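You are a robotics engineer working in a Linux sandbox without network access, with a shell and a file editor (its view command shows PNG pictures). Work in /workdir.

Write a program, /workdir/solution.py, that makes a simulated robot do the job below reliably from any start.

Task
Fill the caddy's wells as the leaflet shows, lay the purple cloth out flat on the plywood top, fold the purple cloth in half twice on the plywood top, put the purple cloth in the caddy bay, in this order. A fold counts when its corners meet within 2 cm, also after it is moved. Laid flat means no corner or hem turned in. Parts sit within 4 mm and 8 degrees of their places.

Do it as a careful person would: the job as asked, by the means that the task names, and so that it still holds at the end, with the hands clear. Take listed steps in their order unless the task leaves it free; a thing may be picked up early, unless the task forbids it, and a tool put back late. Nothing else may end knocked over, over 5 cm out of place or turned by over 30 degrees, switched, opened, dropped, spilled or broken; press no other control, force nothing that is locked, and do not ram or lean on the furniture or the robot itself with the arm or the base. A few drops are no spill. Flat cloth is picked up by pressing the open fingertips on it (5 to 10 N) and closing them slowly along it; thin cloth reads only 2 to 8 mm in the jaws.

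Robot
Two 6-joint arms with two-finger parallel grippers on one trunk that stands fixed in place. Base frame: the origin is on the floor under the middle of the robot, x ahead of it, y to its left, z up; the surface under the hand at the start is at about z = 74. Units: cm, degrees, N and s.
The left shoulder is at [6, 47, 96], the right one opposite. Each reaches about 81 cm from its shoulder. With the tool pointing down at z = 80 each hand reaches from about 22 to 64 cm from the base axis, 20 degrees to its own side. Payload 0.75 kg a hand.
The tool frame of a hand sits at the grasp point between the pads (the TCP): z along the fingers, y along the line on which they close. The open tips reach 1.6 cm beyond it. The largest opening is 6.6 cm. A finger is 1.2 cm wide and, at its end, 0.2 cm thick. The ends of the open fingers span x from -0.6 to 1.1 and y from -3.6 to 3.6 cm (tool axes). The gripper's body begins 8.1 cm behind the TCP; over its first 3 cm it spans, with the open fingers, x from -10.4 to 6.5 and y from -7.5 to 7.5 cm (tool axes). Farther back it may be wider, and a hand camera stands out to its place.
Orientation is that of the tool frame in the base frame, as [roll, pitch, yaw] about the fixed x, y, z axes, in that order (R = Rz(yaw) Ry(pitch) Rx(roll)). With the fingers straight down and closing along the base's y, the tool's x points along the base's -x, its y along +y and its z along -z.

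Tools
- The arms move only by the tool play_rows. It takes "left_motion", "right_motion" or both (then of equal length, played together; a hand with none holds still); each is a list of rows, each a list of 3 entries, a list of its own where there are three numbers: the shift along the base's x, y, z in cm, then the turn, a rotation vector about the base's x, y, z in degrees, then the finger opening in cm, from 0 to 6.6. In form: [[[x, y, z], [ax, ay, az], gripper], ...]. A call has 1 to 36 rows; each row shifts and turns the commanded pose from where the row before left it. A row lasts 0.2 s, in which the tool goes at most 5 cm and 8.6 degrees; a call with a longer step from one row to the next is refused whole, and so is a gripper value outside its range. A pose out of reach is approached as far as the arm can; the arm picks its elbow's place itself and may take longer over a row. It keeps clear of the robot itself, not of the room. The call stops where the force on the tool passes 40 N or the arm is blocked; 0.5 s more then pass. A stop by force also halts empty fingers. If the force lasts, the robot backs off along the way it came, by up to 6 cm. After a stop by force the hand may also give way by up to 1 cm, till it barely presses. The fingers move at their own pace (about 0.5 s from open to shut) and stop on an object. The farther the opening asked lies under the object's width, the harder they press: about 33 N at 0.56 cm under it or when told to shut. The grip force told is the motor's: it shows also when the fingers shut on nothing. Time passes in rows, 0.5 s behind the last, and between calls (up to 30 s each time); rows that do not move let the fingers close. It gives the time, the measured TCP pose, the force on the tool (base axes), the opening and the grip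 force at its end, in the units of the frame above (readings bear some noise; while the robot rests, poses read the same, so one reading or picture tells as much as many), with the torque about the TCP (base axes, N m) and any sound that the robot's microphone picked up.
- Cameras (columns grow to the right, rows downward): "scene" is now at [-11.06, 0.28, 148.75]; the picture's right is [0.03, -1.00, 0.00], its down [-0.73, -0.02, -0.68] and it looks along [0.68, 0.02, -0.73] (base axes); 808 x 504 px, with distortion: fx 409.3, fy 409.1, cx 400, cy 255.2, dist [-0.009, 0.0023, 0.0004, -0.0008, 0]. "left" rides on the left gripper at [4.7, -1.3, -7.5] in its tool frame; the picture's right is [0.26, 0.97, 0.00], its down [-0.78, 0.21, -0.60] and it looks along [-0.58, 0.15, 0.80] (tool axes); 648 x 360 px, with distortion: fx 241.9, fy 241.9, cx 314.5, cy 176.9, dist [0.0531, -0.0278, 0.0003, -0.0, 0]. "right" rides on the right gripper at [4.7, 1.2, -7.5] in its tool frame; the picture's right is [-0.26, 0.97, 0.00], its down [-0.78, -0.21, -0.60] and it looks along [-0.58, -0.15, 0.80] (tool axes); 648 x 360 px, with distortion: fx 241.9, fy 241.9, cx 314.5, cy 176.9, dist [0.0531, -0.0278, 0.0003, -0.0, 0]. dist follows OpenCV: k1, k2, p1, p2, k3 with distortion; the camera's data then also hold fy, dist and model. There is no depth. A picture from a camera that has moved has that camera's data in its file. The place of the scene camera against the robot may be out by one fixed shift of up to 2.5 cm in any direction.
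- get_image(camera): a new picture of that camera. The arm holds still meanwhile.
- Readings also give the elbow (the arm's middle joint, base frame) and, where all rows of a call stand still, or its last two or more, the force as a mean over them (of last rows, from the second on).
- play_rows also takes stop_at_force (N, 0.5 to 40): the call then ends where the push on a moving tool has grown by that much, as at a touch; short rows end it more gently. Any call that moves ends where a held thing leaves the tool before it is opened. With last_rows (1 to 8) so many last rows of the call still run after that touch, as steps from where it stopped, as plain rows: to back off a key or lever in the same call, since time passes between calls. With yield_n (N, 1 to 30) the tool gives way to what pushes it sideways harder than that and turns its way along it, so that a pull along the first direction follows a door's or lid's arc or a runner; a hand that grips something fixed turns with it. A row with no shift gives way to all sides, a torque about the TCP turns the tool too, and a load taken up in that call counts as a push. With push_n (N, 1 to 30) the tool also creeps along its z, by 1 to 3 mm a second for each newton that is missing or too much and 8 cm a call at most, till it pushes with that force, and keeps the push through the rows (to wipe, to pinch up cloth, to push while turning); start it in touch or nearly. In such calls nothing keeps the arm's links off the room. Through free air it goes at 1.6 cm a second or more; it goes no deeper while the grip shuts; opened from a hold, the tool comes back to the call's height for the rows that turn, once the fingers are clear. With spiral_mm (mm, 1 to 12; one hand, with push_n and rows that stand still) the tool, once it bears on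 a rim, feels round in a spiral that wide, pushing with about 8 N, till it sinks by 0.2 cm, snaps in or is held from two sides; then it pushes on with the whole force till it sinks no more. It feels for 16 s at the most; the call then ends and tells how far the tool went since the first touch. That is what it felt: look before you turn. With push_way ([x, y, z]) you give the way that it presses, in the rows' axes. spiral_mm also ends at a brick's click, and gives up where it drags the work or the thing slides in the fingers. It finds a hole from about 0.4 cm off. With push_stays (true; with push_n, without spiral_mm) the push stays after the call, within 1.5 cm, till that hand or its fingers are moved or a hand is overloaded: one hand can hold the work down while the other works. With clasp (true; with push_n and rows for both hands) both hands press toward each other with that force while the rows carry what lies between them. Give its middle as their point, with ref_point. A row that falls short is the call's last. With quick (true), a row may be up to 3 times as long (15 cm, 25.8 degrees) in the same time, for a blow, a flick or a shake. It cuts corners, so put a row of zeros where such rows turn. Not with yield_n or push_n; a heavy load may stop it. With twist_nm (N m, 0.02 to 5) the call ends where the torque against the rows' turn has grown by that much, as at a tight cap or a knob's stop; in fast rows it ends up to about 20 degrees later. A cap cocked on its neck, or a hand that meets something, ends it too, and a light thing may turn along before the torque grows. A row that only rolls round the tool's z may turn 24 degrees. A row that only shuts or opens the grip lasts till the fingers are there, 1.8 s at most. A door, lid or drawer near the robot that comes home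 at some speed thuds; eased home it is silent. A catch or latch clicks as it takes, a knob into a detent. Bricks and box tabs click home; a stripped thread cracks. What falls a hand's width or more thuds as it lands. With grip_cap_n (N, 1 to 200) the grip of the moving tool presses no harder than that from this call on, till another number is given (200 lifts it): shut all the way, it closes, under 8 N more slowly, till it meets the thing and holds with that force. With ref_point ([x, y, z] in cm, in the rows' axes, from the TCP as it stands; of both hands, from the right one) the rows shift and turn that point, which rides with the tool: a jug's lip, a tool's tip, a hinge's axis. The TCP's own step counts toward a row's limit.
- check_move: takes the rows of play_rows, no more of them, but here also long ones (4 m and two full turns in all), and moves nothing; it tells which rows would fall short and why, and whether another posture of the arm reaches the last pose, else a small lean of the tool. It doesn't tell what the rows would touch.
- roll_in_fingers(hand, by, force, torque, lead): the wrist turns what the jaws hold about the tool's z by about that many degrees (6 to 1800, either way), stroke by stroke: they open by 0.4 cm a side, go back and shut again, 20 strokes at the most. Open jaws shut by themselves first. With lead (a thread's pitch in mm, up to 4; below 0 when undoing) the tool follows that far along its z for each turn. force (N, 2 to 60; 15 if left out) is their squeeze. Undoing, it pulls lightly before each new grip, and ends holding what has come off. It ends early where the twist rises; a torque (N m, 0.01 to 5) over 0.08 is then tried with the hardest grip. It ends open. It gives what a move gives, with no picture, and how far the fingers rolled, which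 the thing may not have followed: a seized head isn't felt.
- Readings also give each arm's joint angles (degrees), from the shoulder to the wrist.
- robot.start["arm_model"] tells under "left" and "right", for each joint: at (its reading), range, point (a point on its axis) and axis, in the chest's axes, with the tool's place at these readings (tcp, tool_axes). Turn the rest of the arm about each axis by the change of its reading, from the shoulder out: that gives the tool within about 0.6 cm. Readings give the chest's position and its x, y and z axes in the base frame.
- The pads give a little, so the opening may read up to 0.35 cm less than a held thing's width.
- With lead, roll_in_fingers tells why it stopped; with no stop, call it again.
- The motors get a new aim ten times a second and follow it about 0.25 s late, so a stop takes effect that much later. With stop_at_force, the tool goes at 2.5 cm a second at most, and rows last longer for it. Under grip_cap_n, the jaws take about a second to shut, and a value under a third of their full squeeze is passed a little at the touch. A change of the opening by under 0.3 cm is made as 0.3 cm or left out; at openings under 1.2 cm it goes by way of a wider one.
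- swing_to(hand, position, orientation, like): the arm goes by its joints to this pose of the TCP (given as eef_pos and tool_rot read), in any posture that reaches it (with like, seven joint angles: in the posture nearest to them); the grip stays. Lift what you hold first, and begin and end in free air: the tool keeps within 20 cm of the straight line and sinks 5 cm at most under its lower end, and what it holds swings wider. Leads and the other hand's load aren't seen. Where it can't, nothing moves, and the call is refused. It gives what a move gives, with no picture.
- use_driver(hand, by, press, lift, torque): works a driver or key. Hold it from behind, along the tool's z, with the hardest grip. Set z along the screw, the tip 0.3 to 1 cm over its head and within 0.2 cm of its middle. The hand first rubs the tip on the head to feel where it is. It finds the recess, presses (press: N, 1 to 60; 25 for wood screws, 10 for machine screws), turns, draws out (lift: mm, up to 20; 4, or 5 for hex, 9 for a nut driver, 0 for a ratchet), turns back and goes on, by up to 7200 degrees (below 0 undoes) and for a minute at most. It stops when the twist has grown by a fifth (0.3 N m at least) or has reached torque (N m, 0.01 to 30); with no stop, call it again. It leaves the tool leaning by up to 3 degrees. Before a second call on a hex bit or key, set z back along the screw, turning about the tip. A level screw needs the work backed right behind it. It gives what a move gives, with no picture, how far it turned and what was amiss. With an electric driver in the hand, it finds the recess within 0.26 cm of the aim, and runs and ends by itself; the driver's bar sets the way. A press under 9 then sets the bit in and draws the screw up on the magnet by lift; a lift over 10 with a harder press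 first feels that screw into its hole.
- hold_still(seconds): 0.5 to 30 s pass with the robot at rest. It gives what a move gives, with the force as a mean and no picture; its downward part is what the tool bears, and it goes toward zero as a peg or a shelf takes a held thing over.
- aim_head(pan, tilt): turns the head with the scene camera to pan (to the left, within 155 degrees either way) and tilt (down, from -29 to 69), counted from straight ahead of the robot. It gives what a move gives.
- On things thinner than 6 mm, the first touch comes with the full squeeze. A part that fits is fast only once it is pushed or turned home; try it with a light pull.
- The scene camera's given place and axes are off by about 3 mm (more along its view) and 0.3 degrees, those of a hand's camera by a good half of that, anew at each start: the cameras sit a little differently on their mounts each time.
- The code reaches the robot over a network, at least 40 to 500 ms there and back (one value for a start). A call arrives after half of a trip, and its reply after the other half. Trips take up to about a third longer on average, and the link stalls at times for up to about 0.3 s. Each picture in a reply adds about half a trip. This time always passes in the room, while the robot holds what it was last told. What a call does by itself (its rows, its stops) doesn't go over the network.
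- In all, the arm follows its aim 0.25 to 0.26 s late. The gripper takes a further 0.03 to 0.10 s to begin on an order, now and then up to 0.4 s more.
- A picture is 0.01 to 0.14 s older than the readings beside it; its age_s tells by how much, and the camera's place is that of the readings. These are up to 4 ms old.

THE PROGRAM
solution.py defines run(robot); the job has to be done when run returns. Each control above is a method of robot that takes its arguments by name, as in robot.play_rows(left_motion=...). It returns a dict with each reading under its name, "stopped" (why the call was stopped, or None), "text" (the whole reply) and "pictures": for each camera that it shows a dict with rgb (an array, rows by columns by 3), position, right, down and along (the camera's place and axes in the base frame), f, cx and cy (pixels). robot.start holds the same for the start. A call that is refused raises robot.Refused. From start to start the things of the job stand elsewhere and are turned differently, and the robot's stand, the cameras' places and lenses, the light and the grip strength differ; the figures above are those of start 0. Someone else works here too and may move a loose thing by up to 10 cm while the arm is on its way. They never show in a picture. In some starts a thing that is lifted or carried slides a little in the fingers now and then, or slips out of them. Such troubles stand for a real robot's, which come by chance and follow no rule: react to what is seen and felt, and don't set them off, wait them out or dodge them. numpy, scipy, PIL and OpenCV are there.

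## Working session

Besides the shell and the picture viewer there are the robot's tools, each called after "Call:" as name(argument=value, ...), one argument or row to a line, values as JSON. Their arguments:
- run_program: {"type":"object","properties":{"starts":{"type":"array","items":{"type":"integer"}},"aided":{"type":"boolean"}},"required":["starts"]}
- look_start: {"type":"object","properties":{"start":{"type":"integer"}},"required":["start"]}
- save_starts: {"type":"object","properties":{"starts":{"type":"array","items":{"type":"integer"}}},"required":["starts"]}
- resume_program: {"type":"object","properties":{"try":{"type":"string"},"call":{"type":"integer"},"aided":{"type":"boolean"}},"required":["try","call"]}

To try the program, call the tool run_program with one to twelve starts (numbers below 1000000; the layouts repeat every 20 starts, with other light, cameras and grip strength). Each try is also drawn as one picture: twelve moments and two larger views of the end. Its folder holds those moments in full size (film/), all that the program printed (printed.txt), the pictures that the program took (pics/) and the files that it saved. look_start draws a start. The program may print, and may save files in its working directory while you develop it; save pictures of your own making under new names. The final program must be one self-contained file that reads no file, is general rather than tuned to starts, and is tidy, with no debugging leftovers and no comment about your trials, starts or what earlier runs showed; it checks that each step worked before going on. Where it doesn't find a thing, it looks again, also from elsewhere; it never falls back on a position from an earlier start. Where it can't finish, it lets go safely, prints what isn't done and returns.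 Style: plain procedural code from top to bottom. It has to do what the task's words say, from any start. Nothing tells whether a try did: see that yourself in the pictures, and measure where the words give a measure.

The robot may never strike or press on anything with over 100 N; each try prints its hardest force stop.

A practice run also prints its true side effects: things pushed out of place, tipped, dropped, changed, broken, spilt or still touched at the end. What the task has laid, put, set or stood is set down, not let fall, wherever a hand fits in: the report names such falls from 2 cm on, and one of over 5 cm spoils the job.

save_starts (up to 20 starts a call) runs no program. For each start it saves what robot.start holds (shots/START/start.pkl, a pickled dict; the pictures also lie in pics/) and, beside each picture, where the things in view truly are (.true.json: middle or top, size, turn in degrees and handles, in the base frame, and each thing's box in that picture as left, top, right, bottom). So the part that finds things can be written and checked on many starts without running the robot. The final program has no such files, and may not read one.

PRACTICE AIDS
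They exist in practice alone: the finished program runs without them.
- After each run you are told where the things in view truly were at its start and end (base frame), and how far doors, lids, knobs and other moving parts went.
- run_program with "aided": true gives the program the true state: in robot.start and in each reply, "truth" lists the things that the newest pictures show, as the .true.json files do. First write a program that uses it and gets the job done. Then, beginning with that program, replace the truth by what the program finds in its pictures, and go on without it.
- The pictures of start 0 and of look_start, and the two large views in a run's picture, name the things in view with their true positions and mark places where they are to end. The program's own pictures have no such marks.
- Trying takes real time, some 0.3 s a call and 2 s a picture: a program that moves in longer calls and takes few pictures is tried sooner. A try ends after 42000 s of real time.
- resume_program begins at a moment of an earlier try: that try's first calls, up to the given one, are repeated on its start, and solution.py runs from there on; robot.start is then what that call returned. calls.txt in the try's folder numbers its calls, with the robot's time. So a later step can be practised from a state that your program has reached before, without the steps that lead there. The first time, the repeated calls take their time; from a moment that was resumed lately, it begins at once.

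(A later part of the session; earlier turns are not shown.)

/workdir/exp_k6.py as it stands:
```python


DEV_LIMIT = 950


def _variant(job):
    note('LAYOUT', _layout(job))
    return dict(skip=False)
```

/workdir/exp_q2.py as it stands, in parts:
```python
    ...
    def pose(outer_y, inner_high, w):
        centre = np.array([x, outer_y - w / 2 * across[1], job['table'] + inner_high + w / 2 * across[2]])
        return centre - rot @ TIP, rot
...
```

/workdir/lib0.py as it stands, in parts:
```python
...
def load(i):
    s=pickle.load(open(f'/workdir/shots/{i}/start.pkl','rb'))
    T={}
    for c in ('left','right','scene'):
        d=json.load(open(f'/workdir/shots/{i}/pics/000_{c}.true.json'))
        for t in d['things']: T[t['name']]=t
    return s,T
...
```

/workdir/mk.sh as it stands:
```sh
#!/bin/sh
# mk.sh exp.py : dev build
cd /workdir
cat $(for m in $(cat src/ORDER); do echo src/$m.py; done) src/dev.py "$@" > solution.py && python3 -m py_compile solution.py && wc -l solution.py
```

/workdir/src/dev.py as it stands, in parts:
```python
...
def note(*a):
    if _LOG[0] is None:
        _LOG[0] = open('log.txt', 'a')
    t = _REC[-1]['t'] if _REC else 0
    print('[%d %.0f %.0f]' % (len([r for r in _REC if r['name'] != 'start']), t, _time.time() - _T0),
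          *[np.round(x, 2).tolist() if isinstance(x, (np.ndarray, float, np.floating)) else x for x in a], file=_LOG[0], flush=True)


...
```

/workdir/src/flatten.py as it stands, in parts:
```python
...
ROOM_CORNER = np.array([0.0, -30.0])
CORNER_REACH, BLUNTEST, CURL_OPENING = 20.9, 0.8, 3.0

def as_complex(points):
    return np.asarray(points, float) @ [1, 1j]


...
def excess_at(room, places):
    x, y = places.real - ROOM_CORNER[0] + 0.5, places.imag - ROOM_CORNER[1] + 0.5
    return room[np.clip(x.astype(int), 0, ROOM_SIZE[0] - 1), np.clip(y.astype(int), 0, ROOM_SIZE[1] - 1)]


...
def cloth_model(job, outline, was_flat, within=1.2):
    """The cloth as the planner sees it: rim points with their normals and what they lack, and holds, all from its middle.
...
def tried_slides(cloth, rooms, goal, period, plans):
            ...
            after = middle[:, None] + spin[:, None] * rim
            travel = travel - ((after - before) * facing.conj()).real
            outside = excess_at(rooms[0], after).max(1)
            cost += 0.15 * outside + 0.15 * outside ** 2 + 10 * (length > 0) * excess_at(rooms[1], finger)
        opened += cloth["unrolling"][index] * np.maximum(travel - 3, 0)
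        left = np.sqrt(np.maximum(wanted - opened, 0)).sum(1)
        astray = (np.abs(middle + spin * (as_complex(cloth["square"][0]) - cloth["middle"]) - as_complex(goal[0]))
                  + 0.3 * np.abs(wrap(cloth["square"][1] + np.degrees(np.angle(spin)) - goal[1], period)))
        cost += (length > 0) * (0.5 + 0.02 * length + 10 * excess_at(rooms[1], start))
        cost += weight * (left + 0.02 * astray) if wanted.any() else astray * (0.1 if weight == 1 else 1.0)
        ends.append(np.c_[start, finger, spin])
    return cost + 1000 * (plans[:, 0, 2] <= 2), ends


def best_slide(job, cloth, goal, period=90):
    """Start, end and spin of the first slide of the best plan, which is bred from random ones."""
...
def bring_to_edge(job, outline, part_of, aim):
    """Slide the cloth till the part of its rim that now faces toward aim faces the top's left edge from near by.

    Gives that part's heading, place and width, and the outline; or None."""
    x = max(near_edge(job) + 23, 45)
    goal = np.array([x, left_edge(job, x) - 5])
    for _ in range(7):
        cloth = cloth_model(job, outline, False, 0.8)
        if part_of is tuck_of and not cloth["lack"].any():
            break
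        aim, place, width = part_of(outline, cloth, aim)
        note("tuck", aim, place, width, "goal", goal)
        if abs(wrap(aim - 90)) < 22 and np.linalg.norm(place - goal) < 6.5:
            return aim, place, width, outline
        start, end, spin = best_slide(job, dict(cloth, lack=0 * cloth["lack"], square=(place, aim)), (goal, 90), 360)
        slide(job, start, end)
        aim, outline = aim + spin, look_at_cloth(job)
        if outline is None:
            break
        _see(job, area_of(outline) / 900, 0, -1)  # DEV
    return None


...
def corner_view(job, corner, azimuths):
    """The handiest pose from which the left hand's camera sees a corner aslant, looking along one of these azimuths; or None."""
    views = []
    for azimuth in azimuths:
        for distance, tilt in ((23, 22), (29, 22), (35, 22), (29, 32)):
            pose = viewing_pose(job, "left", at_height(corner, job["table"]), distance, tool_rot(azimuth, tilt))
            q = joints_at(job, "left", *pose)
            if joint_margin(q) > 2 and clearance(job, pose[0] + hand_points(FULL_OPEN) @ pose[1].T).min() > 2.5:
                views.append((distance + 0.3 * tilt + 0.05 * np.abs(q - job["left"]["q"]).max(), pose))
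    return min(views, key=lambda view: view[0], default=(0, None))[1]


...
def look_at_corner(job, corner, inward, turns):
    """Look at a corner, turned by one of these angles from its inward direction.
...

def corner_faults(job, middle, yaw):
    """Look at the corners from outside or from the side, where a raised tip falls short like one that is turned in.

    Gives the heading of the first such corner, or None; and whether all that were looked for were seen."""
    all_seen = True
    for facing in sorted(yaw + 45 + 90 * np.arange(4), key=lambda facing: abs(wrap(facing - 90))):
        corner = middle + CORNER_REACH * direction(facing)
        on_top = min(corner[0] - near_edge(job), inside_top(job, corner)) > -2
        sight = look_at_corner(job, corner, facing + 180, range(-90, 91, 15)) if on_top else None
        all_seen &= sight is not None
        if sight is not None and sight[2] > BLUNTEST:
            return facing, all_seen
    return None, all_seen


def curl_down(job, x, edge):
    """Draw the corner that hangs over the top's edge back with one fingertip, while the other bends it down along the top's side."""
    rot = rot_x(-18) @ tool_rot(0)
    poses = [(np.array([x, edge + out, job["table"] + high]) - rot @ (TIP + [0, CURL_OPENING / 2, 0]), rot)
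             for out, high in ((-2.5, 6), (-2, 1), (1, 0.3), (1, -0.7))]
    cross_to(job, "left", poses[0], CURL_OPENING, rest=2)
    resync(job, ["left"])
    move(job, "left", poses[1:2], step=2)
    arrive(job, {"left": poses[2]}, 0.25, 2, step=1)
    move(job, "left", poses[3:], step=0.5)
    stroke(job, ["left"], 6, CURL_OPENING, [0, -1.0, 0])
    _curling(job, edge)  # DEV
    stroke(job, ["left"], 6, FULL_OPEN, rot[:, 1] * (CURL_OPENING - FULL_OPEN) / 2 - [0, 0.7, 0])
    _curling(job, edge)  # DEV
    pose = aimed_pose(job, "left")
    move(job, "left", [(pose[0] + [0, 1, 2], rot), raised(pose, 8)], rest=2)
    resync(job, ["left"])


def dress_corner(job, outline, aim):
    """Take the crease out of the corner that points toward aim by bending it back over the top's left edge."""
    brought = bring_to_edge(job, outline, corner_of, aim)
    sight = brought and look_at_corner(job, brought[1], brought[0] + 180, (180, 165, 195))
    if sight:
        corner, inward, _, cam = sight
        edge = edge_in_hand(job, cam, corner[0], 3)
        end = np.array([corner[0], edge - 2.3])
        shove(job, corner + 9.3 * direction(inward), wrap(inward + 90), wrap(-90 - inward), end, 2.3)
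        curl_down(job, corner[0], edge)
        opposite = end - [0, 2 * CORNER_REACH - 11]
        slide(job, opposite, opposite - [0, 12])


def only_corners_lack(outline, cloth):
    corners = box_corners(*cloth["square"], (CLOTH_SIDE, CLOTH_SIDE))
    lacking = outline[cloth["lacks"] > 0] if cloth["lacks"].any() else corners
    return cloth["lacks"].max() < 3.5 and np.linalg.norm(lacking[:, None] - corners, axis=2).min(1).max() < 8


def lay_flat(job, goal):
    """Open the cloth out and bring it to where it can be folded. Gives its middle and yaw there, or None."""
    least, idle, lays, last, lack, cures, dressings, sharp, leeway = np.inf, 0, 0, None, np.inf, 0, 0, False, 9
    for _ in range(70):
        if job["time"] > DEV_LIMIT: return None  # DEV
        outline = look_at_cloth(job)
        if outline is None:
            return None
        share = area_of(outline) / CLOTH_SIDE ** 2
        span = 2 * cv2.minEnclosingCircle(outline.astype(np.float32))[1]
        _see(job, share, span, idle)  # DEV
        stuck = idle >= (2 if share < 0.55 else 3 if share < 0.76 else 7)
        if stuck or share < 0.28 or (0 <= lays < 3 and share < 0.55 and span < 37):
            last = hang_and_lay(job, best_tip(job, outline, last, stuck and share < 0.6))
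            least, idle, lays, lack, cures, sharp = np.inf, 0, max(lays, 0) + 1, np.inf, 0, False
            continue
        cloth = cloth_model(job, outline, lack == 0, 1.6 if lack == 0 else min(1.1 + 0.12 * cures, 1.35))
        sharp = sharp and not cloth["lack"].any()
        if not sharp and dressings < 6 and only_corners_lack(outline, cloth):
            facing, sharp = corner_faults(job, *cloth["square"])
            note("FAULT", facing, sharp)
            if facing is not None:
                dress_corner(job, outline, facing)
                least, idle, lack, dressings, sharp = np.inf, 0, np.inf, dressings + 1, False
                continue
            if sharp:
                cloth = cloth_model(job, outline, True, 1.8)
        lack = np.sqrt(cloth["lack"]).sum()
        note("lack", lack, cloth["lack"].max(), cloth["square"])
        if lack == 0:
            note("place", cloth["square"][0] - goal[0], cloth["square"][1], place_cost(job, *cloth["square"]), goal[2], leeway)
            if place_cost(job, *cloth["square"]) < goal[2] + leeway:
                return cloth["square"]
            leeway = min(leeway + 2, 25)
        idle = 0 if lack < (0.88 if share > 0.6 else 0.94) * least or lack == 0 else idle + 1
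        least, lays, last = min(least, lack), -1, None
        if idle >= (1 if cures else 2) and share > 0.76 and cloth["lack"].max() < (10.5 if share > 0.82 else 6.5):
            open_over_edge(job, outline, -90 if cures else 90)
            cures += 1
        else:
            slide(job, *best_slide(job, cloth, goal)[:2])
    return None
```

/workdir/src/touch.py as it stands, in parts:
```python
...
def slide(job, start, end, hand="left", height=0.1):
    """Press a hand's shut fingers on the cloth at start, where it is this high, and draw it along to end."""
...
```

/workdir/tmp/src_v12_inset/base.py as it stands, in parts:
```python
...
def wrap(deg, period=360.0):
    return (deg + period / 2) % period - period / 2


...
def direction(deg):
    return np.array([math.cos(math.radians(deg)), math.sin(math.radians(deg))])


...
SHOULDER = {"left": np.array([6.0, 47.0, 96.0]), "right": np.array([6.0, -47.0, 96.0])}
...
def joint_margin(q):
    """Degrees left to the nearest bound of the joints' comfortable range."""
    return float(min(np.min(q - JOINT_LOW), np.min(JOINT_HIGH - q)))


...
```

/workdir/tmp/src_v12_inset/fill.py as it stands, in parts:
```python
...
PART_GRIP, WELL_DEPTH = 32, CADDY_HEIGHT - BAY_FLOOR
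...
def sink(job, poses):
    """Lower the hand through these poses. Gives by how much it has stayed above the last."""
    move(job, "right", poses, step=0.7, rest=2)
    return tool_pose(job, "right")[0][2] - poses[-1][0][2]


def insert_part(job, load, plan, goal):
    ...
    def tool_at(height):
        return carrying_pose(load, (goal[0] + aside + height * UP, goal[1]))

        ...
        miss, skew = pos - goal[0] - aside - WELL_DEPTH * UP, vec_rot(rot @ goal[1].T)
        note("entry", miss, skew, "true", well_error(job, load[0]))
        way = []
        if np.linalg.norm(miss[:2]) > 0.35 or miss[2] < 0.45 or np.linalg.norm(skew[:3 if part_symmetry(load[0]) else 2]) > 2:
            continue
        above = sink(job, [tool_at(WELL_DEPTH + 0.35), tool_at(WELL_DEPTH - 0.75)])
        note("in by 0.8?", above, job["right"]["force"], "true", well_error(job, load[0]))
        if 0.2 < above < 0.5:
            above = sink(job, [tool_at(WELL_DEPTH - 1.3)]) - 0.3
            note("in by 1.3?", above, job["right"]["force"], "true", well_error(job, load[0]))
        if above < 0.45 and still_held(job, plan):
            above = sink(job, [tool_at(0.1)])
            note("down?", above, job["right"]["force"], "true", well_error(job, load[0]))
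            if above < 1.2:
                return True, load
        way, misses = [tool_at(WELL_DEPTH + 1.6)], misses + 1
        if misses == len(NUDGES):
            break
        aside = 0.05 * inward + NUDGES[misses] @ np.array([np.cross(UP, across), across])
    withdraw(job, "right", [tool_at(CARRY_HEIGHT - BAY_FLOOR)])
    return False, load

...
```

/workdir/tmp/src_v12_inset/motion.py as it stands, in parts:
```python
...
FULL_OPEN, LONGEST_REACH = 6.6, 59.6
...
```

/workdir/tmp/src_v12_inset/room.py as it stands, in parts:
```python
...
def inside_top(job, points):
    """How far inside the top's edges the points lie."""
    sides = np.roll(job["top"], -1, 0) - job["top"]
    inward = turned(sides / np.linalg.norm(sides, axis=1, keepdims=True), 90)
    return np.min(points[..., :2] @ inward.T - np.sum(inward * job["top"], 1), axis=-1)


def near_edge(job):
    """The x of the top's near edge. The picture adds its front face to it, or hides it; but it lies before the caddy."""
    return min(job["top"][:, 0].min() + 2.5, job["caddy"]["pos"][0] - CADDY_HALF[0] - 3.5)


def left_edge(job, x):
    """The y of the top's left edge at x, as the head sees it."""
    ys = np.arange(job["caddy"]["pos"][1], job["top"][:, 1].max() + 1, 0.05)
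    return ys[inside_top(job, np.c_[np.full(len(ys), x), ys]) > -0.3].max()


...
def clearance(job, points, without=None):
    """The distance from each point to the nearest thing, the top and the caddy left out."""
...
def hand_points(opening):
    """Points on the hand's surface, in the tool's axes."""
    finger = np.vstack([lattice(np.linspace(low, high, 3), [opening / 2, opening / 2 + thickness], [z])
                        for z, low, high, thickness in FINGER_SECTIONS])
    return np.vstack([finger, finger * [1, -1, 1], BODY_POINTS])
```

```bash
cd /workdir; cat > t80.py <<'E'
import re,sys,glob,numpy as np
for run in sorted(sum([glob.glob('runs/%s_*'%r) for r in sys.argv[1:]],[])):
    name=None;seq={}
    for l in open(run+'/log.txt'):
        m=re.search(r'\] load (\w+) \[',l)
        if m: name=m.group(1)
        m=re.search(r'\] (in by 0.8|in by 1.3|down)\? (\S+) \[.*?\] true \(\[(.*?)\], (\d+), (\S+?),',l)
        if m:
            e=[float(x) for x in m.group(3).split(',')]
            k={'in by 0.8':'a','in by 1.3':'b','down':'D'}[m.group(1)]
            seq.setdefault(name,[]).append('%s%.2f'%(k,float(m.group(2)))+('(%.1f,%.1f t%s y%s)'%(e[0],e[1],m.group(4),m.group(5)) if k=='a' and float(m.group(2))>.3 else ''))
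    print(run)
    for n,s in seq.items():
        if len(s)>2: print('   ',n,' '.join(s))
E
python3 t80.py 035 036 | cut -c1-330; grep -h "STOPPED" runs/03[5-7]_*/log.txt | sed -E 's/^\[[^]]*\] //' | cut -c1-150 | sort | uniq -c | sort -rn | head -40
```

```text
runs/035_start61
    tin a0.34(-0.0,-0.0 t0 y0) b0.33 D0.16
    green a0.62(-0.3,-0.2 t1 y8) a0.53(-0.5,-0.1 t2 y7) a0.50(-0.5,-0.2 t4 y6) a0.40(-0.1,0.0 t5 y6) b0.54 a0.59(-0.1,0.1 t8 y4) a0.35(-0.2,-0.1 t8 y5) b0.45 D1.55 a0.56(0.1,-0.1 t1 y-5) a0.63(0.3,-0.1 t3 y-3) a0.58(-0.0,-0.1 t1 y-3) a0.67(0.5,0.0 t2 y-3) a0.62(0.2,0.3 t1 y-3) a0.65(0.1,-0.2 t1 y-2) a0.15 D0.07
runs/035_start62
    red a0.75(-0.0,0.2 t1 y4) a0.74(0.1,0.1 t2 y3) a0.75(-0.0,-0.1 t2 y3) a0.81(0.1,0.3 t2 y3) a0.85(-0.4,0.3 t1 y3) a0.76(0.1,0.1 t2 y3) a0.93(-0.0,0.6 t0 y-16) a0.92(0.1,0.4 t0 y-16) a0.93(-0.4,0.1 t1 y-16) a0.95(-0.2,0.6 t1 y-17) a0.94(-0.3,0.4 t1 y-17) a0.94(-0.1,0.2 t1 y-17) a0.77(-0.1,0.1 t1 y6) a0.74(-0.1,0.1 t0 y5) a0.82
runs/035_start64
    tin a0.81(0.1,0.1 t0 y0) a0.16 D0.18
    red a0.83(-0.0,-0.0 t2 y7) a0.80(-0.0,0.1 t3 y6) a0.80(-0.2,-0.0 t5 y6) a0.97(0.4,0.2 t0 y6) a0.99(0.1,0.5 t1 y6) a0.87(-0.0,-0.0 t1 y6) a0.23 b0.15 D0.12
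    white a0.66(0.2,0.1 t1 y0) a0.29 b-0.07 D0.18
runs/035_start66
    green a0.20 b-0.17 D0.04
runs/035_start67
    red a1.02(0.1,0.2 t2 y0) a-0.08 D0.29
    teal a0.66(0.3,0.4 t1 y0) a0.67(0.2,0.4 t2 y0) a0.68(0.1,0.5 t2 y0) a0.56(0.2,0.1 t1 y0) a0.70(0.3,0.5 t2 y0) a0.02 D-0.05
    white a0.79(0.1,0.1 t4 y0) a0.87(0.2,-0.1 t0 y0) a0.27 b-0.07 D0.14
runs/035_start72
    green a0.51(-0.1,0.0 t2 y0) a0.01 D0.08
    red a0.81(0.2,-0.0 t0 y0) a0.77(0.1,0.2 t0 y0) a-0.04 D0.03
runs/036_start61
runs/036_start62
    red a0.67(-0.0,0.1 t2 y1) a0.65(-0.1,-0.0 t2 y2) a0.75(-0.2,-0.2 t1 y2) a0.73(-0.0,0.2 t2 y2) a0.88(-0.2,0.2 t2 y2) a0.73(0.2,-0.2 t3 y2) a0.83(0.1,0.2 t1 y0) a0.21 b-0.17 D0.14
runs/036_start64
    green a0.51(0.0,-0.2 t0 y0) a0.15 D0.04
    red a0.47(0.1,0.1 t0 y-1) b0.14 D0.22
    white a0.67(-0.0,-0.1 t0 y0) a0.05 D-0.02
runs/036_start66
    tin a0.72(0.1,0.1 t11 y0) a0.18 D0.24
runs/036_start67
    green a0.35(-0.1,-0.1 t1 y0) b0.44 D1.13
    red a1.17(-0.0,0.1 t3 y0) a0.01 D0.04
    teal a0.69(0.1,0.3 t1 y0) a0.86(-0.0,0.1 t2 y0) a0.84(-0.0,0.3 t3 y0) a0.31(0.1,0.0 t2 y0) b0.52 a0.81(0.2,0.2 t2 y0) a0.24 b0.48 a0.70(-0.2,0.0 t4 y0) a0.20 b-0.10 D0.17
    white a1.52(0.3,0.1 t9 y0) a-0.08 D-0.02
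runs/036_start72
      1 STOPPED ['right'] stopped in row 6 (right hand): the held thing left the tool; the commanded pose is now the [(array([ 35.6, -38.1,  90.6]), array([3.
      1 STOPPED ['right'] stopped in row 6 (right hand): the held thing left the tool; the commanded pose is now the [(array([ 34. , -47.9,  87.5]), array([-3
      1 STOPPED ['right'] stopped in row 6 (right hand): the held thing left the tool; the commanded pose is now the [(array([ 33.9, -47.6,  88.1]), array([-3
      1 STOPPED ['left'] stopped in row 8 (left hand): the held thing left the tool; the commanded pose is now the  [(array([47.8, 20.9, 75.9]), array([-3.2, 
      1 STOPPED ['left'] stopped in row 7 (left hand): the held thing left the tool; the commanded pose is now the  [(array([59.3, 46.9, 75.7]), array([5.2, 0
      1 STOPPED ['left'] stopped in row 5 (left hand): the held thing left the tool; the commanded pose is now the  [(array([45. , 52.6, 87.2]), array([-3. , 
      1 STOPPED ['left'] stopped in row 22 (left hand): the held thing left the tool; the commanded pose is now the [(array([53.6, 54.9, 96.6]), array([-9.4, 
      1 STOPPED ['left'] stopped in row 2 (left hand): the force on the tool passed its limit at 49 N (the readings [(array([33.8, 54.1, 76. ]), array([-1.7, 
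      1 STOPPED ['left'] stopped in row 17 (left hand): the force on the tool passed its limit at 40 N (the reading [(array([68.9, 35.8, 75.7]), array([ 7.8, 
      1 STOPPED ['left'] stopped in row 14 (left hand): the force on the tool passed its limit at 48 N (the reading [(array([65.8, 21.7, 75.8]), array([ 5.4, 
      1 STOPPED ['left'] stopped in row 14 (left hand): the force on the tool passed its limit at 47 N (the reading [(array([57. ,  9. , 75.8]), array([ 17.2,
      1 STOPPED ['left'] stopped in row 14 (left hand): the force on the tool passed its limit at 44 N (the reading [(array([70.6, 45.3, 75.8]), array([ 4.9, 
      1 STOPPED ['left'] stopped in row 13 (left hand): the held thing left the tool; the commanded pose is now the [(array([ 61.6,  49.9, 104.6]), array([1.3
      1 STOPPED ['left', 'right'] stopped in row 10 (left hand): the held thing left the tool; the commanded pose is now the [(array([43.2, 28. , 75.9]), arra
      1 STOPPED ['left', 'right'] out of reach [(array([52.5, 43.5, 92.2]), array([-14.4,  -1.2,  -2.7])), (array([50.3, 15.1, 92.5]), array([2. , 1.6, 3.1]))
      1 STOPPED ['left', 'right'] out of reach [(array([35.1, 43. , 76.8]), array([ 1.1,  0.5, -8.6])), (array([36.2, 16.2, 76.4]), array([ -7.2, -10.9,  14.4
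```

```bash
cd /workdir; python3 - <<'E'
import pickle
f=open('runs/040_start82/rec.pkl','rb');R=[]
while True:
    try:R.append(pickle.load(f))
    except EOFError:break
for i,r in enumerate(R):
    if r['reply'].get('stopped') or 'out of reach' in r['reply'].get('text',''):
        print(i,r['name'],{k:v for k,v in r['args'].items() if 'motion' not in k}); print(r['reply']['text'][:900]); print()
E
```

```text
59 play_rows {'push_n': 6, 'push_way': [0, 0, -1]}
t: 582.8
left_eef_pos: [68.58, 47.88, 75.78]
left_tool_rot: [-175.7, 14.2, -173.9]
left_contact_force: [-2.6, -0.3, 0.3]
left_ft_torque: [0.03, -0.27, 0.03]
left_opening: 0.0
left_gripper_force: 26.1
left_joint angles: [-1.9, 61.8, 0.0, 47.3, 3.9, 56.5, 1.9]
left_elbow: [35.29, 47.9, 104.9]
right_eef_pos: [29.34, -60.32, 106.42]
right_tool_rot: [177.8, 0.9, 178.0]
right_contact_force: [0.4, -0.6, 0.0]
right_ft_torque: [-0.02, -0.03, 0.0]
right_opening: 6.61
right_gripper_force: 0.1
right_joint angles: [-31.4, -16.9, 0.0, 107.0, 2.3, 90.2, -29.5]
right_elbow: [3.4, -45.4, 126.4]
left joints allow a turn about the tool's z of: [170.0, -170.0]
chest position: [0.0, -0.0, 96.01]
chest axes: [[1.0, -0.0001, 0.0], [0.0001, 1.0, 0.0001], [0.0, -0.0001, 1.0]]
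head pan, tilt: [0.1, 49.0]
stops so far: 1, the hardest at 46 N
stopped in row 17 (left hand): the force on the tool passed its limit at 

126 play_rows {}
t: 723.8
left_eef_pos: [19.01, 53.97, 91.49]
left_tool_rot: [179.6, 25.2, 128.6]
left_contact_force: [10.0, 9.5, 0.9]
left_ft_torque: [0.31, -0.08, 0.05]
left_opening: 6.47
left_gripper_force: 0.0
left_joint angles: [-60.7, -30.9, 0.0, 151.5, 24.8, 70.9, -122.7]
left_elbow: [1.0, 37.99, 124.81]
left hand out of reach, approached as far as the arm can: row 9 (row 9: the arm would meet the robot's body; short by 2.2 cm and 1.0 degrees)
right_eef_pos: [29.34, -60.32, 106.42]
right_tool_rot: [177.8, 0.9, 178.0]
right_contact_force: [-0.2, 0.7, 0.0]
right_ft_torque: [-0.01, -0.02, -0.01]
right_opening: 6.61
right_gripper_force: 0.1
right_joint angles: [-31.4, -16.9, 0.0, 107.0, 2.3, 90.2, -29.5]
right_elbow: [3.4, -45.4, 126.4]
left joints allow a turn about the tool's z of: [0.0, -130.0]
chest position: [0.0, 0.01, 96.01]
chest axes: [[1.0, 0.0, 0.0], [0.0, 1.0, 0.0], [0.0, 0.0, 1.0]]
head p

134 play_rows {'push_n': 6, 'push_way': [0, 0, -1]}
t: 746.6
left_eef_pos: [69.83, 46.07, 75.79]
left_tool_rot: [-174.6, 18.0, -173.5]
left_contact_force: [-8.8, -0.1, 0.2]
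left_ft_torque: [0.13, -0.31, -0.07]
left_opening: 0.0
left_gripper_force: 25.7
left_joint angles: [-0.2, 62.0, 0.0, 47.8, 4.3, 51.9, 3.2]
left_elbow: [35.31, 47.1, 104.79]
right_eef_pos: [29.35, -60.32, 106.42]
right_tool_rot: [177.8, 0.9, 178.0]
right_contact_force: [0.2, -0.5, -0.8]
right_ft_torque: [0.02, -0.02, -0.03]
right_opening: 6.61
right_gripper_force: 0.0
right_joint angles: [-31.4, -16.9, 0.0, 107.0, 2.3, 90.2, -29.5]
right_elbow: [3.4, -45.4, 126.4]
left joints allow a turn about the tool's z of: [170.0, -170.0]
chest position: [0.0, 0.01, 96.01]
chest axes: [[1.0, 0.0, 0.0], [0.0, 1.0, 0.0], [0.0, 0.0, 1.0]]
head pan, tilt: [0.1, 49.0]
stops so far: 2, the hardest at 51 N
stopped in row 14 (left hand): the force on the tool passed its limit at 51 N (the 
```

```bash
cd /workdir; cp -r src tmp/src_v13; python3 - <<'E'
p='src/flatten.py';s=open(p).read()
s=s.replace("CORNER_REACH, BLUNTEST, CURL_OPENING = 20.9, 0.8, 3.0","CORNER_REACH, BLUNTEST, CURL_OPENING, FARTHEST_PUSH = 20.9, 0.9, 3.0, 61.5")
s=s.replace("""        cost += (length > 0) * (0.5 + 0.02 * length + 10 * excess_at(rooms[1], start))
""","""        stretched = np.maximum(np.abs(finger - as_complex(SHOULDER["left"][:2])) - FARTHEST_PUSH, 0)
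        cost += (length > 0) * (0.5 + 0.02 * length + 10 * excess_at(rooms[1], start) + 10 * stretched)
""")
s=s.replace("""    goal = np.array([x, left_edge(job, x) - 5])
    for _ in range(7):""","""    goal = np.array([x, left_edge(job, x) - 5])
    for _ in range(10):""")
s=s.replace("""            if joint_margin(q) > 2 and clearance(job, pose[0] + hand_points(FULL_OPEN) @ pose[1].T).min() > 2.5:
""","""            if joint_margin(q) > 2 and q[1] + q[2] < 215 and clearance(job, pose[0] + hand_points(FULL_OPEN) @ pose[1].T).min() > 2.5:
""")
a=s.index("def corner_faults"); b=s.index("def curl_down")
s=s[:a]+'''def corner_faults(job, square, passed, bluntest):
    """Look at the corners from outside or from the side, where a raised tip falls short like one that is turned in.

    Gives the heading of the first such corner, or None; and the headings of those that have passed, now or before."""
    middle, yaw = square
    facings = sorted(yaw + 45 + 90 * np.arange(4), key=lambda facing: abs(wrap(facing - 90)))
    passed = [facing for facing in facings if any(abs(wrap(facing - old)) < 45 for old in passed)]
    for facing in facings:
        corner = middle + CORNER_REACH * direction(facing)
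        on_top = min(corner[0] - near_edge(job), inside_top(job, corner)) > -2
        sight = look_at_corner(job, corner, facing + 180, range(-90, 91, 15)) if on_top and facing not in passed else None
        if sight and sight[2] > bluntest:
            return facing, passed
        passed += [facing] * bool(sight)
    return None, passed


'''+s[b:]
s=s.replace('''by bending it back over the top's left edge."""
    brought''','''by bending it back over the top's left edge. Gives whether it got there."""
    brought''')
s=s.replace("""        slide(job, opposite, opposite - [0, 12])

""","""        slide(job, opposite, opposite - [0, 12])
    return brought is not None

""")
s=s.replace("least, idle, lays, last, lack, cures, dressings, sharp, leeway = np.inf, 0, 0, None, np.inf, 0, 0, False, 9",
"least, idle, lays, last, lack, cures, dressings, passed, leeway = np.inf, 0, 0, None, np.inf, 0, 0, [], 9")
s=s.replace("least, idle, lays, lack, cures, sharp = np.inf, 0, max(lays, 0) + 1, np.inf, 0, False","least, idle, lays, lack, cures, passed = np.inf, 0, max(lays, 0) + 1, np.inf, 0, []")
a=s.index("        sharp = sharp and not"); b=s.index("        lack = np.sqrt(cloth")
s=s[:a]+'''        if lack == 0 and cloth["lack"].any():
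            passed = []
        if dressings < 6 and only_corners_lack(outline, cloth):
            facing, passed = corner_faults(job, cloth["square"], passed, BLUNTEST + 0.1 * dressings)
            note("FAULT", facing, passed)
            if facing is not None:
                passed = [old + 90 - facing for old in passed] * dress_corner(job, outline, facing)
                least, idle, lack, dressings = np.inf, 0, np.inf, dressings + 1
                continue
            if len(passed) == 4:
                cloth = cloth_model(job, outline, True, 1.8)
'''+s[b:]
s=s.replace("""            cures += 1
        else:
            slide(job, *best_slide(job, cloth, goal)[:2])
""","""            cures, passed = cures + 1, []
        else:
            start, end, spin = best_slide(job, cloth, goal)
            slide(job, start, end)
            passed = [old + spin for old in passed if lack == 0]
""")
open(p,'w').write(s)
p='src/fill.py';s=open(p).read()
s=s.replace("""            above = sink(job, [tool_at(WELL_DEPTH - 1.3)]) - 0.3
""","""            above = sink(job, [tool_at(WELL_DEPTH - 1.3)]) - 0.2
""")
s=s.replace("if above < 1.2:","if above < 0.7:")
open(p,'w').write(s)
E
sed -n 1,189p src/base.py
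```

```text
import functools
import math

import cv2
import numpy as np
from scipy import ndimage
from scipy.optimize import least_squares
from scipy.spatial.transform import Rotation

# ---------------------------------------------------------------- geometry

TOOL_DOWN = np.diag([-1.0, 1.0, -1.0])
MIRROR = np.diag([1.0, -1.0, 1.0])
UP = np.array([0.0, 0.0, 1.0])


def rot_x(deg):
    c, s = math.cos(math.radians(deg)), math.sin(math.radians(deg))
    return np.array([[1, 0, 0], [0, c, -s], [0, s, c]])


def rot_y(deg):
    c, s = math.cos(math.radians(deg)), math.sin(math.radians(deg))
    return np.array([[c, 0, s], [0, 1, 0], [-s, 0, c]])


def rot_z(deg):
    c, s = math.cos(math.radians(deg)), math.sin(math.radians(deg))
    return np.array([[c, -s, 0], [s, c, 0], [0, 0, 1]])


def rot_vec(deg):
    """Rotation matrix of a rotation vector given in degrees."""
    return cv2.Rodrigues(np.radians(np.asarray(deg, float)))[0]


def vec_rot(matrix):
    """Rotation vector, in degrees, of a rotation matrix."""
    return Rotation.from_matrix(matrix).as_rotvec(degrees=True)


def tool_rot(azimuth, tilt=0.0):
    """Tool orientation: fingers down, leaning by tilt toward azimuth, closing across it."""
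    return rot_z(azimuth) @ rot_y(-tilt) @ TOOL_DOWN


def wrap(deg, period=360.0):
    return (deg + period / 2) % period - period / 2


def heading(vector):
    return math.degrees(math.atan2(vector[1], vector[0]))


def direction(deg):
    return np.array([math.cos(math.radians(deg)), math.sin(math.radians(deg))])


def unit(vector):
    vector = np.asarray(vector, float)
    return vector / max(np.linalg.norm(vector), 1e-9)


def at_height(xy, z):
    return np.array([xy[0], xy[1], z], float)


def turned(points, deg):
    return np.asarray(points, float) @ rot_z(deg)[:2, :2].T


def box_corners(middle, yaw, size):
    return middle + turned(np.array([[1, 1], [-1, 1], [-1, -1], [1, -1]]) * np.asarray(size) / 2, yaw)


def lattice(*ranges):
    """All combinations of the given coordinates, one point to a row."""
    return np.stack(np.meshgrid(*ranges, indexing="ij"), -1).reshape(-1, len(ranges)).astype(float)


def box_distance(points, low, high):
    """Signed distance from points to the box between two corners."""
    gaps = np.maximum(np.subtract(low, points), np.subtract(points, high))
    return np.linalg.norm(np.maximum(gaps, 0), axis=-1) + np.minimum(gaps.max(-1), 0)


# -------------------------------------------------------------- kinematics

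SHOULDER = {"left": np.array([6.0, 47.0, 96.0]), "right": np.array([6.0, -47.0, 96.0])}
UPPER_ARM, FOREARM, HAND_LENGTH, ELBOW_OFFSET = 30.594, 30.0, 20.0, 11.31
JOINT_LOW = np.array([-100.0, -70.0, 33.0, -115.0, 14.0, -168.0])
JOINT_HIGH = np.array([100.0, 66.0, 165.0, 115.0, 120.0, 168.0])
TOOL_IN_WRIST = np.array([[0.0, 0.0, 1.0], [0.0, 1.0, 0.0], [-1.0, 0.0, 0.0]])


def arm_points(hand, q):
    """Elbow, wrist, TCP and tool orientation for the six joint angles."""
    waist = rot_z(q[0])
    elbow = waist @ rot_y(q[1] + ELBOW_OFFSET)[:, 2] * UPPER_ARM
    forearm = waist @ rot_y(q[1] + q[2] - 90)
    wrist = elbow + forearm[:, 0] * FOREARM
    rot = forearm @ rot_x(q[3]) @ rot_y(q[4]) @ rot_x(q[5]) @ TOOL_IN_WRIST
    points = np.array([elbow, wrist, wrist + rot[:, 2] * HAND_LENGTH])
    if hand == "left":
        points, rot = points @ MIRROR, MIRROR @ rot @ MIRROR
    return points + SHOULDER[hand], rot


def forward(hand, q):
    points, rot = arm_points(hand, q)
    return points[2], rot


def inverse(hand, pos, rot):
    """Joint angles of the elbow-up, wrist-bent-down posture; out of reach, the arm comes out straight."""
    wrist = pos - rot[:, 2] * HAND_LENGTH - SHOULDER[hand]
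    if hand == "left":
        wrist, rot = MIRROR @ wrist, MIRROR @ rot @ MIRROR
    reach = math.sqrt(wrist @ wrist)
    waist = heading(wrist)
    rise = math.degrees(math.asin(wrist[2] / reach))
    reach = min(max(reach, 2.0), UPPER_ARM + FOREARM - 1e-6)
    at_shoulder = math.degrees(math.acos((UPPER_ARM ** 2 + reach ** 2 - FOREARM ** 2) / (2 * UPPER_ARM * reach)))
    at_wrist = math.degrees(math.acos((FOREARM ** 2 + reach ** 2 - UPPER_ARM ** 2) / (2 * FOREARM * reach)))
    shoulder = 90 - rise - at_shoulder - ELBOW_OFFSET
    dip = at_wrist - rise
    m = (rot_z(waist) @ rot_y(dip)).T @ rot @ TOOL_IN_WRIST.T
    return np.array([waist, shoulder, dip + 90 - shoulder,
                     math.degrees(math.atan2(m[1, 0], -m[2, 0])),
                     math.degrees(math.acos(min(1.0, max(-1.0, m[0, 0])))),
                     math.degrees(math.atan2(m[0, 1], m[0, 2]))])


def reading(reply, hand):
    """TCP position and orientation as the motors read them."""
    rot = Rotation.from_euler("xyz", reply[hand + "_tool_rot"], degrees=True).as_matrix()
    return np.array(reply[hand + "_eef_pos"], float), rot


def joint_margin(q):
    """Degrees left to the nearest bound of the joints' comfortable range."""
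    return float(min(np.min(q - JOINT_LOW), np.min(JOINT_HIGH - q)))


# An arm's errors: six joint zeros, shift and lean of its foot, three link lengths, shift and turn of its camera.
ERROR_SPREAD = np.array([0.9, 0.5, 0.5, 2.5, 2.5, 2.5, 1.5, 1.5, 0.5, 0.35, 0.35,
                         0.15, 0.15, 0.12, 0.1, 0.1, 0.1, 0.15, 0.15, 0.15])


def true_pose(hand, errors, q):
    """Where the tool truly is when the motors read the joint angles q."""
    (elbow, wrist, tcp), rot = arm_points(hand, q + errors[:6])
    foot = SHOULDER[hand]
    tcp = tcp + errors[11] * (elbow - foot) / UPPER_ARM + errors[12] * (wrist - elbow) / FOREARM + errors[13] * rot[:, 2]
    lean = rot_x(errors[9]) @ rot_y(errors[10])
    return foot + lean @ (tcp - foot) + errors[6:9], lean @ rot


def joints_for(hand, errors, pos, rot):
    """The joint readings at which the tool truly has this pose."""
    lean = rot_x(errors[9]) @ rot_y(errors[10])
    rot = lean.T @ rot
    pos = SHOULDER[hand] + lean.T @ (pos - errors[6:9] - SHOULDER[hand]) - errors[13] * rot[:, 2]
    (elbow, wrist, _), _ = arm_points(hand, inverse(hand, pos, rot))
    pos = pos - errors[11] * (elbow - SHOULDER[hand]) / UPPER_ARM - errors[12] * (wrist - elbow) / FOREARM
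    return inverse(hand, pos, rot) - errors[:6]


def true_camera(hand, errors, q, mount):
    """True place and axes of the hand's camera."""
    pos, rot = true_pose(hand, errors, q)
    return pos + rot @ (mount[0] + errors[14:17]), mount[1] @ (rot @ rot_vec(errors[17:20])).T


def fit_errors(hand, errors, mount, sightings):
    """The arm's errors that best explain where its camera was found to be."""
    def misses(values):
        parts = [values / ERROR_SPREAD]
        for q, pos, axes, weight in sightings:
            cam_pos, cam_axes = true_camera(hand, values, q, mount)
            turn = np.degrees(cv2.Rodrigues(cam_axes.T @ axes)[0].ravel())
            parts.append(weight @ np.r_[cam_pos - pos, turn])
        return np.concatenate(parts)

    for _ in range(3):
        now = misses(errors)
        slopes = np.stack([(misses(errors + 1e-4 * e) - now) / 1e-4 for e in np.eye(len(errors))], 1)
        errors = errors - np.linalg.lstsq(slopes, now, rcond=None)[0]
    return errors, np.linalg.norm(misses(errors)[len(errors):].reshape(-1, 6), axis=1)
```

```bash
cd /workdir; sed -i 's/q\[1\] + q\[2\] < 215/q[2] < 143/' src/flatten.py; sed -n '/^def lay_flat/,$p' src/flatten.py; cat fake4.py | head -120
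```

```text
def lay_flat(job, goal):
    """Open the cloth out and bring it to where it can be folded. Gives its middle and yaw there, or None."""
    least, idle, lays, last, lack, cures, dressings, passed, leeway = np.inf, 0, 0, None, np.inf, 0, 0, [], 9
    for _ in range(70):
        if job["time"] > DEV_LIMIT: return None  # DEV
        outline = look_at_cloth(job)
        if outline is None:
            return None
        share = area_of(outline) / CLOTH_SIDE ** 2
        span = 2 * cv2.minEnclosingCircle(outline.astype(np.float32))[1]
        _see(job, share, span, idle)  # DEV
        stuck = idle >= (2 if share < 0.55 else 3 if share < 0.76 else 7)
        if stuck or share < 0.28 or (0 <= lays < 3 and share < 0.55 and span < 37):
            last = hang_and_lay(job, best_tip(job, outline, last, stuck and share < 0.6))
            least, idle, lays, lack, cures, passed = np.inf, 0, max(lays, 0) + 1, np.inf, 0, []
            continue
        cloth = cloth_model(job, outline, lack == 0, 1.6 if lack == 0 else min(1.1 + 0.12 * cures, 1.35))
        if lack == 0 and cloth["lack"].any():
            passed = []
        if dressings < 6 and only_corners_lack(outline, cloth):
            facing, passed = corner_faults(job, cloth["square"], passed, BLUNTEST + 0.1 * dressings)
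            note("FAULT", facing, passed)
            if facing is not None:
                passed = [old + 90 - facing for old in passed] * dress_corner(job, outline, facing)
                least, idle, lack, dressings = np.inf, 0, np.inf, dressings + 1
                continue
            if len(passed) == 4:
                cloth = cloth_model(job, outline, True, 1.8)
        lack = np.sqrt(cloth["lack"]).sum()
        note("lack", lack, cloth["lack"].max(), cloth["square"])
        if lack == 0:
            note("place", cloth["square"][0] - goal[0], cloth["square"][1], place_cost(job, *cloth["square"]), goal[2], leeway)
            if place_cost(job, *cloth["square"]) < goal[2] + leeway:
                return cloth["square"]
            leeway = min(leeway + 2, 25)
        idle = 0 if lack < (0.88 if share > 0.6 else 0.94) * least or lack == 0 else idle + 1
        least, lays, last = min(least, lack), -1, None
        if idle >= (1 if cures else 2) and share > 0.76 and cloth["lack"].max() < (10.5 if share > 0.82 else 6.5):
            open_over_edge(job, outline, -90 if cures else 90)
            cures, passed = cures + 1, []
        else:
            start, end, spin = best_slide(job, cloth, goal)
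            slide(job, start, end)
            passed = [old + spin for old in passed if lack == 0]
    return None
# dry run of the cloth steps with a drawn cloth: fake4.py LAYOUT
import sys,os,numpy as np,lib0,cv2
src=open('/workdir/solution.py').read();G={};exec(compile(src,'solution.py','exec'),G)
S,T=lib0.load(int(sys.argv[1]));os.chdir('/tmp')
A=np.array
st={'poly':A([[38,20],[55,24],[50,38],[40,36.]]),'n':0}
class Fake:
    class Refused(Exception): pass
    def __init__(s):
        s.start=dict(S,truth=list(T.values()))
        s.pose={h:G['reading'](s.start,h) for h in ('left','right')};s.cmd=dict(s.pose);s.g={'left':6.6,'right':6.6};s.t=0;s.first=True
        s.mount={}
        for h in s.pose:
            c=G['camera_of'](S['pictures'][h]);p,r=s.pose[h];s.mount[h]=(r.T@(c['pos']-p),c['axes']@r)
    def rep(s):
        d=dict(t=s.t,stopped=None,text='',pictures={},truth=list(T.values()))
        for h,(p,r) in s.pose.items():
            d.update({h+'_eef_pos':list(p),h+'_tool_rot':list(G['Rotation'].from_matrix(r).as_euler('xyz',degrees=True)),h+'_opening':max(.2,s.g[h]),h+'_contact_force':[0,0,0],h+'_gripper_force':0})
        return d
    def play_rows(s,**k):
        n=0
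        for h in s.pose:
            rows=k.get(h+'_motion',[]);assert len(rows)<=36;n=max(n,len(rows))
            for a,b,g in rows:
                assert np.linalg.norm(a)<=5 and np.linalg.norm(b)<=8.6 and 0<=g<=6.6,(a,b,g)
                s.cmd[h]=(s.cmd[h][0]+a,G['rot_vec'](b)@s.cmd[h][1]);s.g[h]=g
                qc=G['inverse'](h,*s.cmd[h]);q=G['inverse'](h,*s.pose[h]);one=np.ones(6)
                s.pose[h]=G['forward'](h,np.clip(q,qc-G['joint_lead'](qc,one),qc-G['joint_lead'](qc,-one)))
                st.setdefault('track',[]).append((h,s.pose[h],g))
        s.t+=.2*n+.6
        return s.rep()
    def aim_head(s,**k): return s.rep()
    def hold_still(s,**k): return s.rep()
    def get_image(s,camera):
        p=dict(S['pictures'][camera])
        if s.first: s.first=False
        else:
            if camera!='scene':
                pos,rot=s.pose[camera];m=s.mount[camera];ax=m[1]@rot.T
                p.update(position=pos+rot@m[0],right=ax[0],down=ax[1],along=ax[2])
            cam=G['camera_of'](p);im=np.full(p['rgb'].shape,(200,170,125),np.uint8);im[:30]=120
            P=st['poly'];P=np.vstack([np.linspace(a,b,20) for a,b in zip(P,np.roll(P,-1,0))])
            if camera=='scene': cam=G['moved'](cam,st['job']['scene_error'])
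            cv2.fillPoly(im,[(G['project'](cam,np.c_[P,np.full(len(P),74.2)])*8).astype(np.int32)],(120,70,150),cv2.LINE_AA,3);p['rgb']=im
        return dict(s.rep(),pictures={camera:p})
def after(name,fn):
    f=G[name]
    def g(job,*a):
        st['job']=job;t0=job['time'];r=f(job,*a);fn(job,r,*a);print(name,round(job['time']-t0,1),r if name!='find_caddy' else '');return r
    G[name]=g
box=G['box_corners']
G['calibrate']=lambda job,h:True
after('find_caddy',lambda *a:0)
G['track_caddy']=lambda *a:True;G['fill_wells']=lambda *a:True
after('folding_place',lambda job,r:st.update(goal=r))
after('hang_and_lay',lambda job,*a:st.update(poly=A([[26,45],[54,33],[66,45],[54,57.]])))
def slid(job,r,start,end,*more):
    if more: st['poly']=st['poly']+end-start; return
    st['n']+=1;n=st['n']
    cutbox=lambda m,y,c:m+G['turned'](A([[15,15-c],[15-c,15],[-15,15],[-15,-15],[15,-15]]),y)
    if n<=3: st['poly']=cutbox(A([45,40]),20,2.3)
    elif n<=4: st['poly']=box(A([45,40]),20,(27,30))
    elif n<=7: st['poly']=box(A([45,40]),20,(27,30))
    elif n<=8: st['poly']=box(A([47,G['left_edge'](job,47)-19]),100,(27,30))
    elif n<=9: st['poly']=cutbox(A([45,40]),20,2.3)
    elif n<=11: st['poly']=cutbox(A([45,40]),20,2.3)
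    elif n<=12: st['poly']=box(A([45,40]),20,(30,30))
    else: st['poly']=box(st['goal'][0]+[.5,.4],2,(30,30))
after('comb_corner',lambda *a:0)
after('slide',slid)
after('fold_once',lambda job,*a:st.update(poly=box(A([max(29.5,G['near_edge'](job)+1)+7,st['goal'][0][1]+1]),1,(14.8,29.7))))
after('fold_again',lambda job,r,*a:st.update(poly=box(r[0]+[.2,.2],1,(14.8,14.8))))
after('shove',lambda job,r,start,yaw,swing,end,back=0:st.update(poly=G['turned'](st['poly']-start,swing*.88+.7)+end+[.1,-.1]))
after('put_in_bay',lambda job,*a:st.update(poly=box(G['bay_middle'](job)+[0,1.5],1,(14.8,14.8))))
if os.path.exists('log.txt'): os.remove('log.txt')
G['run'](Fake())
job=st['job'];worst={}
for h,(p,r),g in st['track']:
    P=p+G['hand_points'](round(g,1))@r.T
    for k,v in (('things',G['clearance'](job,P).min()),('caddy',G['caddy_distance'](job,P).min()),('margin',G['joint_margin'](G['inverse'](h,p,r)))):
        if v<worst.get((h,k),(99,))[0]: worst[h,k]=(round(float(v),1),p.round(0).tolist())
print(worst)
```

```bash
cd /workdir; sed -i "/after('comb_corner'/d" fake4.py; sed -i 's/^DEV_LIMIT = 950/DEV_LIMIT = 1500/' exp_k6.py; ./mk.sh exp_k6.py; (timeout 500 python3 fake4.py 4 2>&1 | tail -40); grep -E "FAULT|END|tuck|FLAT" /tmp/log.txt | cut -c1-200 | head -50
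```

```text
3072 solution.py
find_caddy 0.0 
folding_place 0.0 (array([40.67934116, 22.70041494]), 0.0, np.float64(18.610565822454753))
hang_and_lay 17.0 [65.5 54. ]
slide 9.8 None
slide 8.6 None
slide 9.0 None
slide 9.0 None
slide 9.0 None
slide 9.0 None
slide 9.0 None
slide 9.0 None
slide 8.2 None
slide 8.2 None
slide 9.0 None
slide 8.4 None
slide 9.0 None
slide 9.4 None
slide 9.4 None
slide 9.4 None
slide 9.4 None
slide 9.4 None
slide 10.0 None
slide 10.0 None
slide 9.4 None
fold_once 33.8 True
shove 11.6 None
fold_again 37.0 (array([36.82077541, 44.90183129]), np.float64(0.796352484457086), array([15.00472679, 15.        ]))
shove 11.4 None
shove 12.2 None
shove 9.4 None
put_in_bay 67.2 True
slide 9.8 None
Done.
{('left', 'things'): (1.6, [61.0, 35.0, 78.0]), ('left', 'caddy'): (0.5, [38.0, 1.0, 78.0]), ('left', 'margin'): (1.1, [65.0, 37.0, 76.0]), ('right', 'things'): (0.9, [29.0, 10.0, 78.0]), ('right', 'caddy'): (0.9, [40.0, -11.0, 77.0]), ('right', 'margin'): (1.6, [42.0, 10.0, 77.0])}
[27 46 2] FAULT 65.0 []
[27 46 2] tuck 65.0 [53.87, 58.93] 0.0 goal [48.68, 64.25]
[33 57 2] tuck 65.0 [53.87, 58.93] 0.0 goal [48.68, 64.25]
[39 70 3] tuck 65.0 [53.87, 58.93] 0.0 goal [48.68, 64.25]
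[45 82 3] tuck 65.0 [52.63, 58.49] 0.0 goal [48.68, 64.25]
[51 95 4] tuck 65.0 [52.63, 58.49] 0.0 goal [48.68, 64.25]
[57 108 4] tuck 65.0 [52.63, 58.49] 0.0 goal [48.68, 64.25]
[63 120 5] tuck 65.0 [52.63, 58.49] 0.0 goal [48.68, 64.25]
[69 133 5] tuck 55.0 [59.26, 65.72] 0.0 goal [48.68, 64.25]
[75 145 6] tuck 65.0 [53.87, 58.93] 0.0 goal [48.68, 64.25]
[81 155 6] tuck 65.0 [53.87, 58.93] 0.0 goal [48.68, 64.25]
[91 173 7] FAULT 65.0 []
[91 173 7] tuck 65.0 [53.87, 58.93] 0.0 goal [48.68, 64.25]
[97 185 7] tuck 65.0 [53.86, 58.94] 0.0 goal [48.68, 64.25]
[103 197 8] tuck 47.0 [55.47, 38.41] 0.0 goal [48.68, 64.25]
[109 209 8] tuck 47.0 [55.47, 38.41] 0.0 goal [48.68, 64.25]
[115 221 9] tuck 47.0 [55.47, 38.41] 0.0 goal [48.68, 64.25]
[121 233 9] tuck 47.0 [55.47, 38.41] 0.0 goal [48.68, 64.25]
[127 245 10] tuck 47.0 [55.47, 38.41] 0.0 goal [48.68, 64.25]
[133 257 11] tuck 47.0 [55.47, 38.41] 0.0 goal [48.68, 64.25]
[139 270 11] tuck 47.0 [55.47, 38.41] 0.0 goal [48.68, 64.25]
[145 282 12] tuck 47.0 [55.47, 38.41] 0.0 goal [48.68, 64.25]
[159 309 12] FAULT None [np.float64(47.0), np.float64(137.0), np.float64(227.0)]
[159 309 12] FLAT (array([41.21631654, 23.12457334]), np.float64(2.0))
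[255 491 14] END None
```

```bash
cd /workdir; sed -i 's/^DEV_LIMIT = 1500/DEV_LIMIT = 1250/' exp_k6.py; ./mk.sh exp_k6.py; cp -r src tmp/src_v14; df -h /workdir | tail -1
```

```text
3072 solution.py
/dev/vda        252G  2.7G   79G   4% /
```

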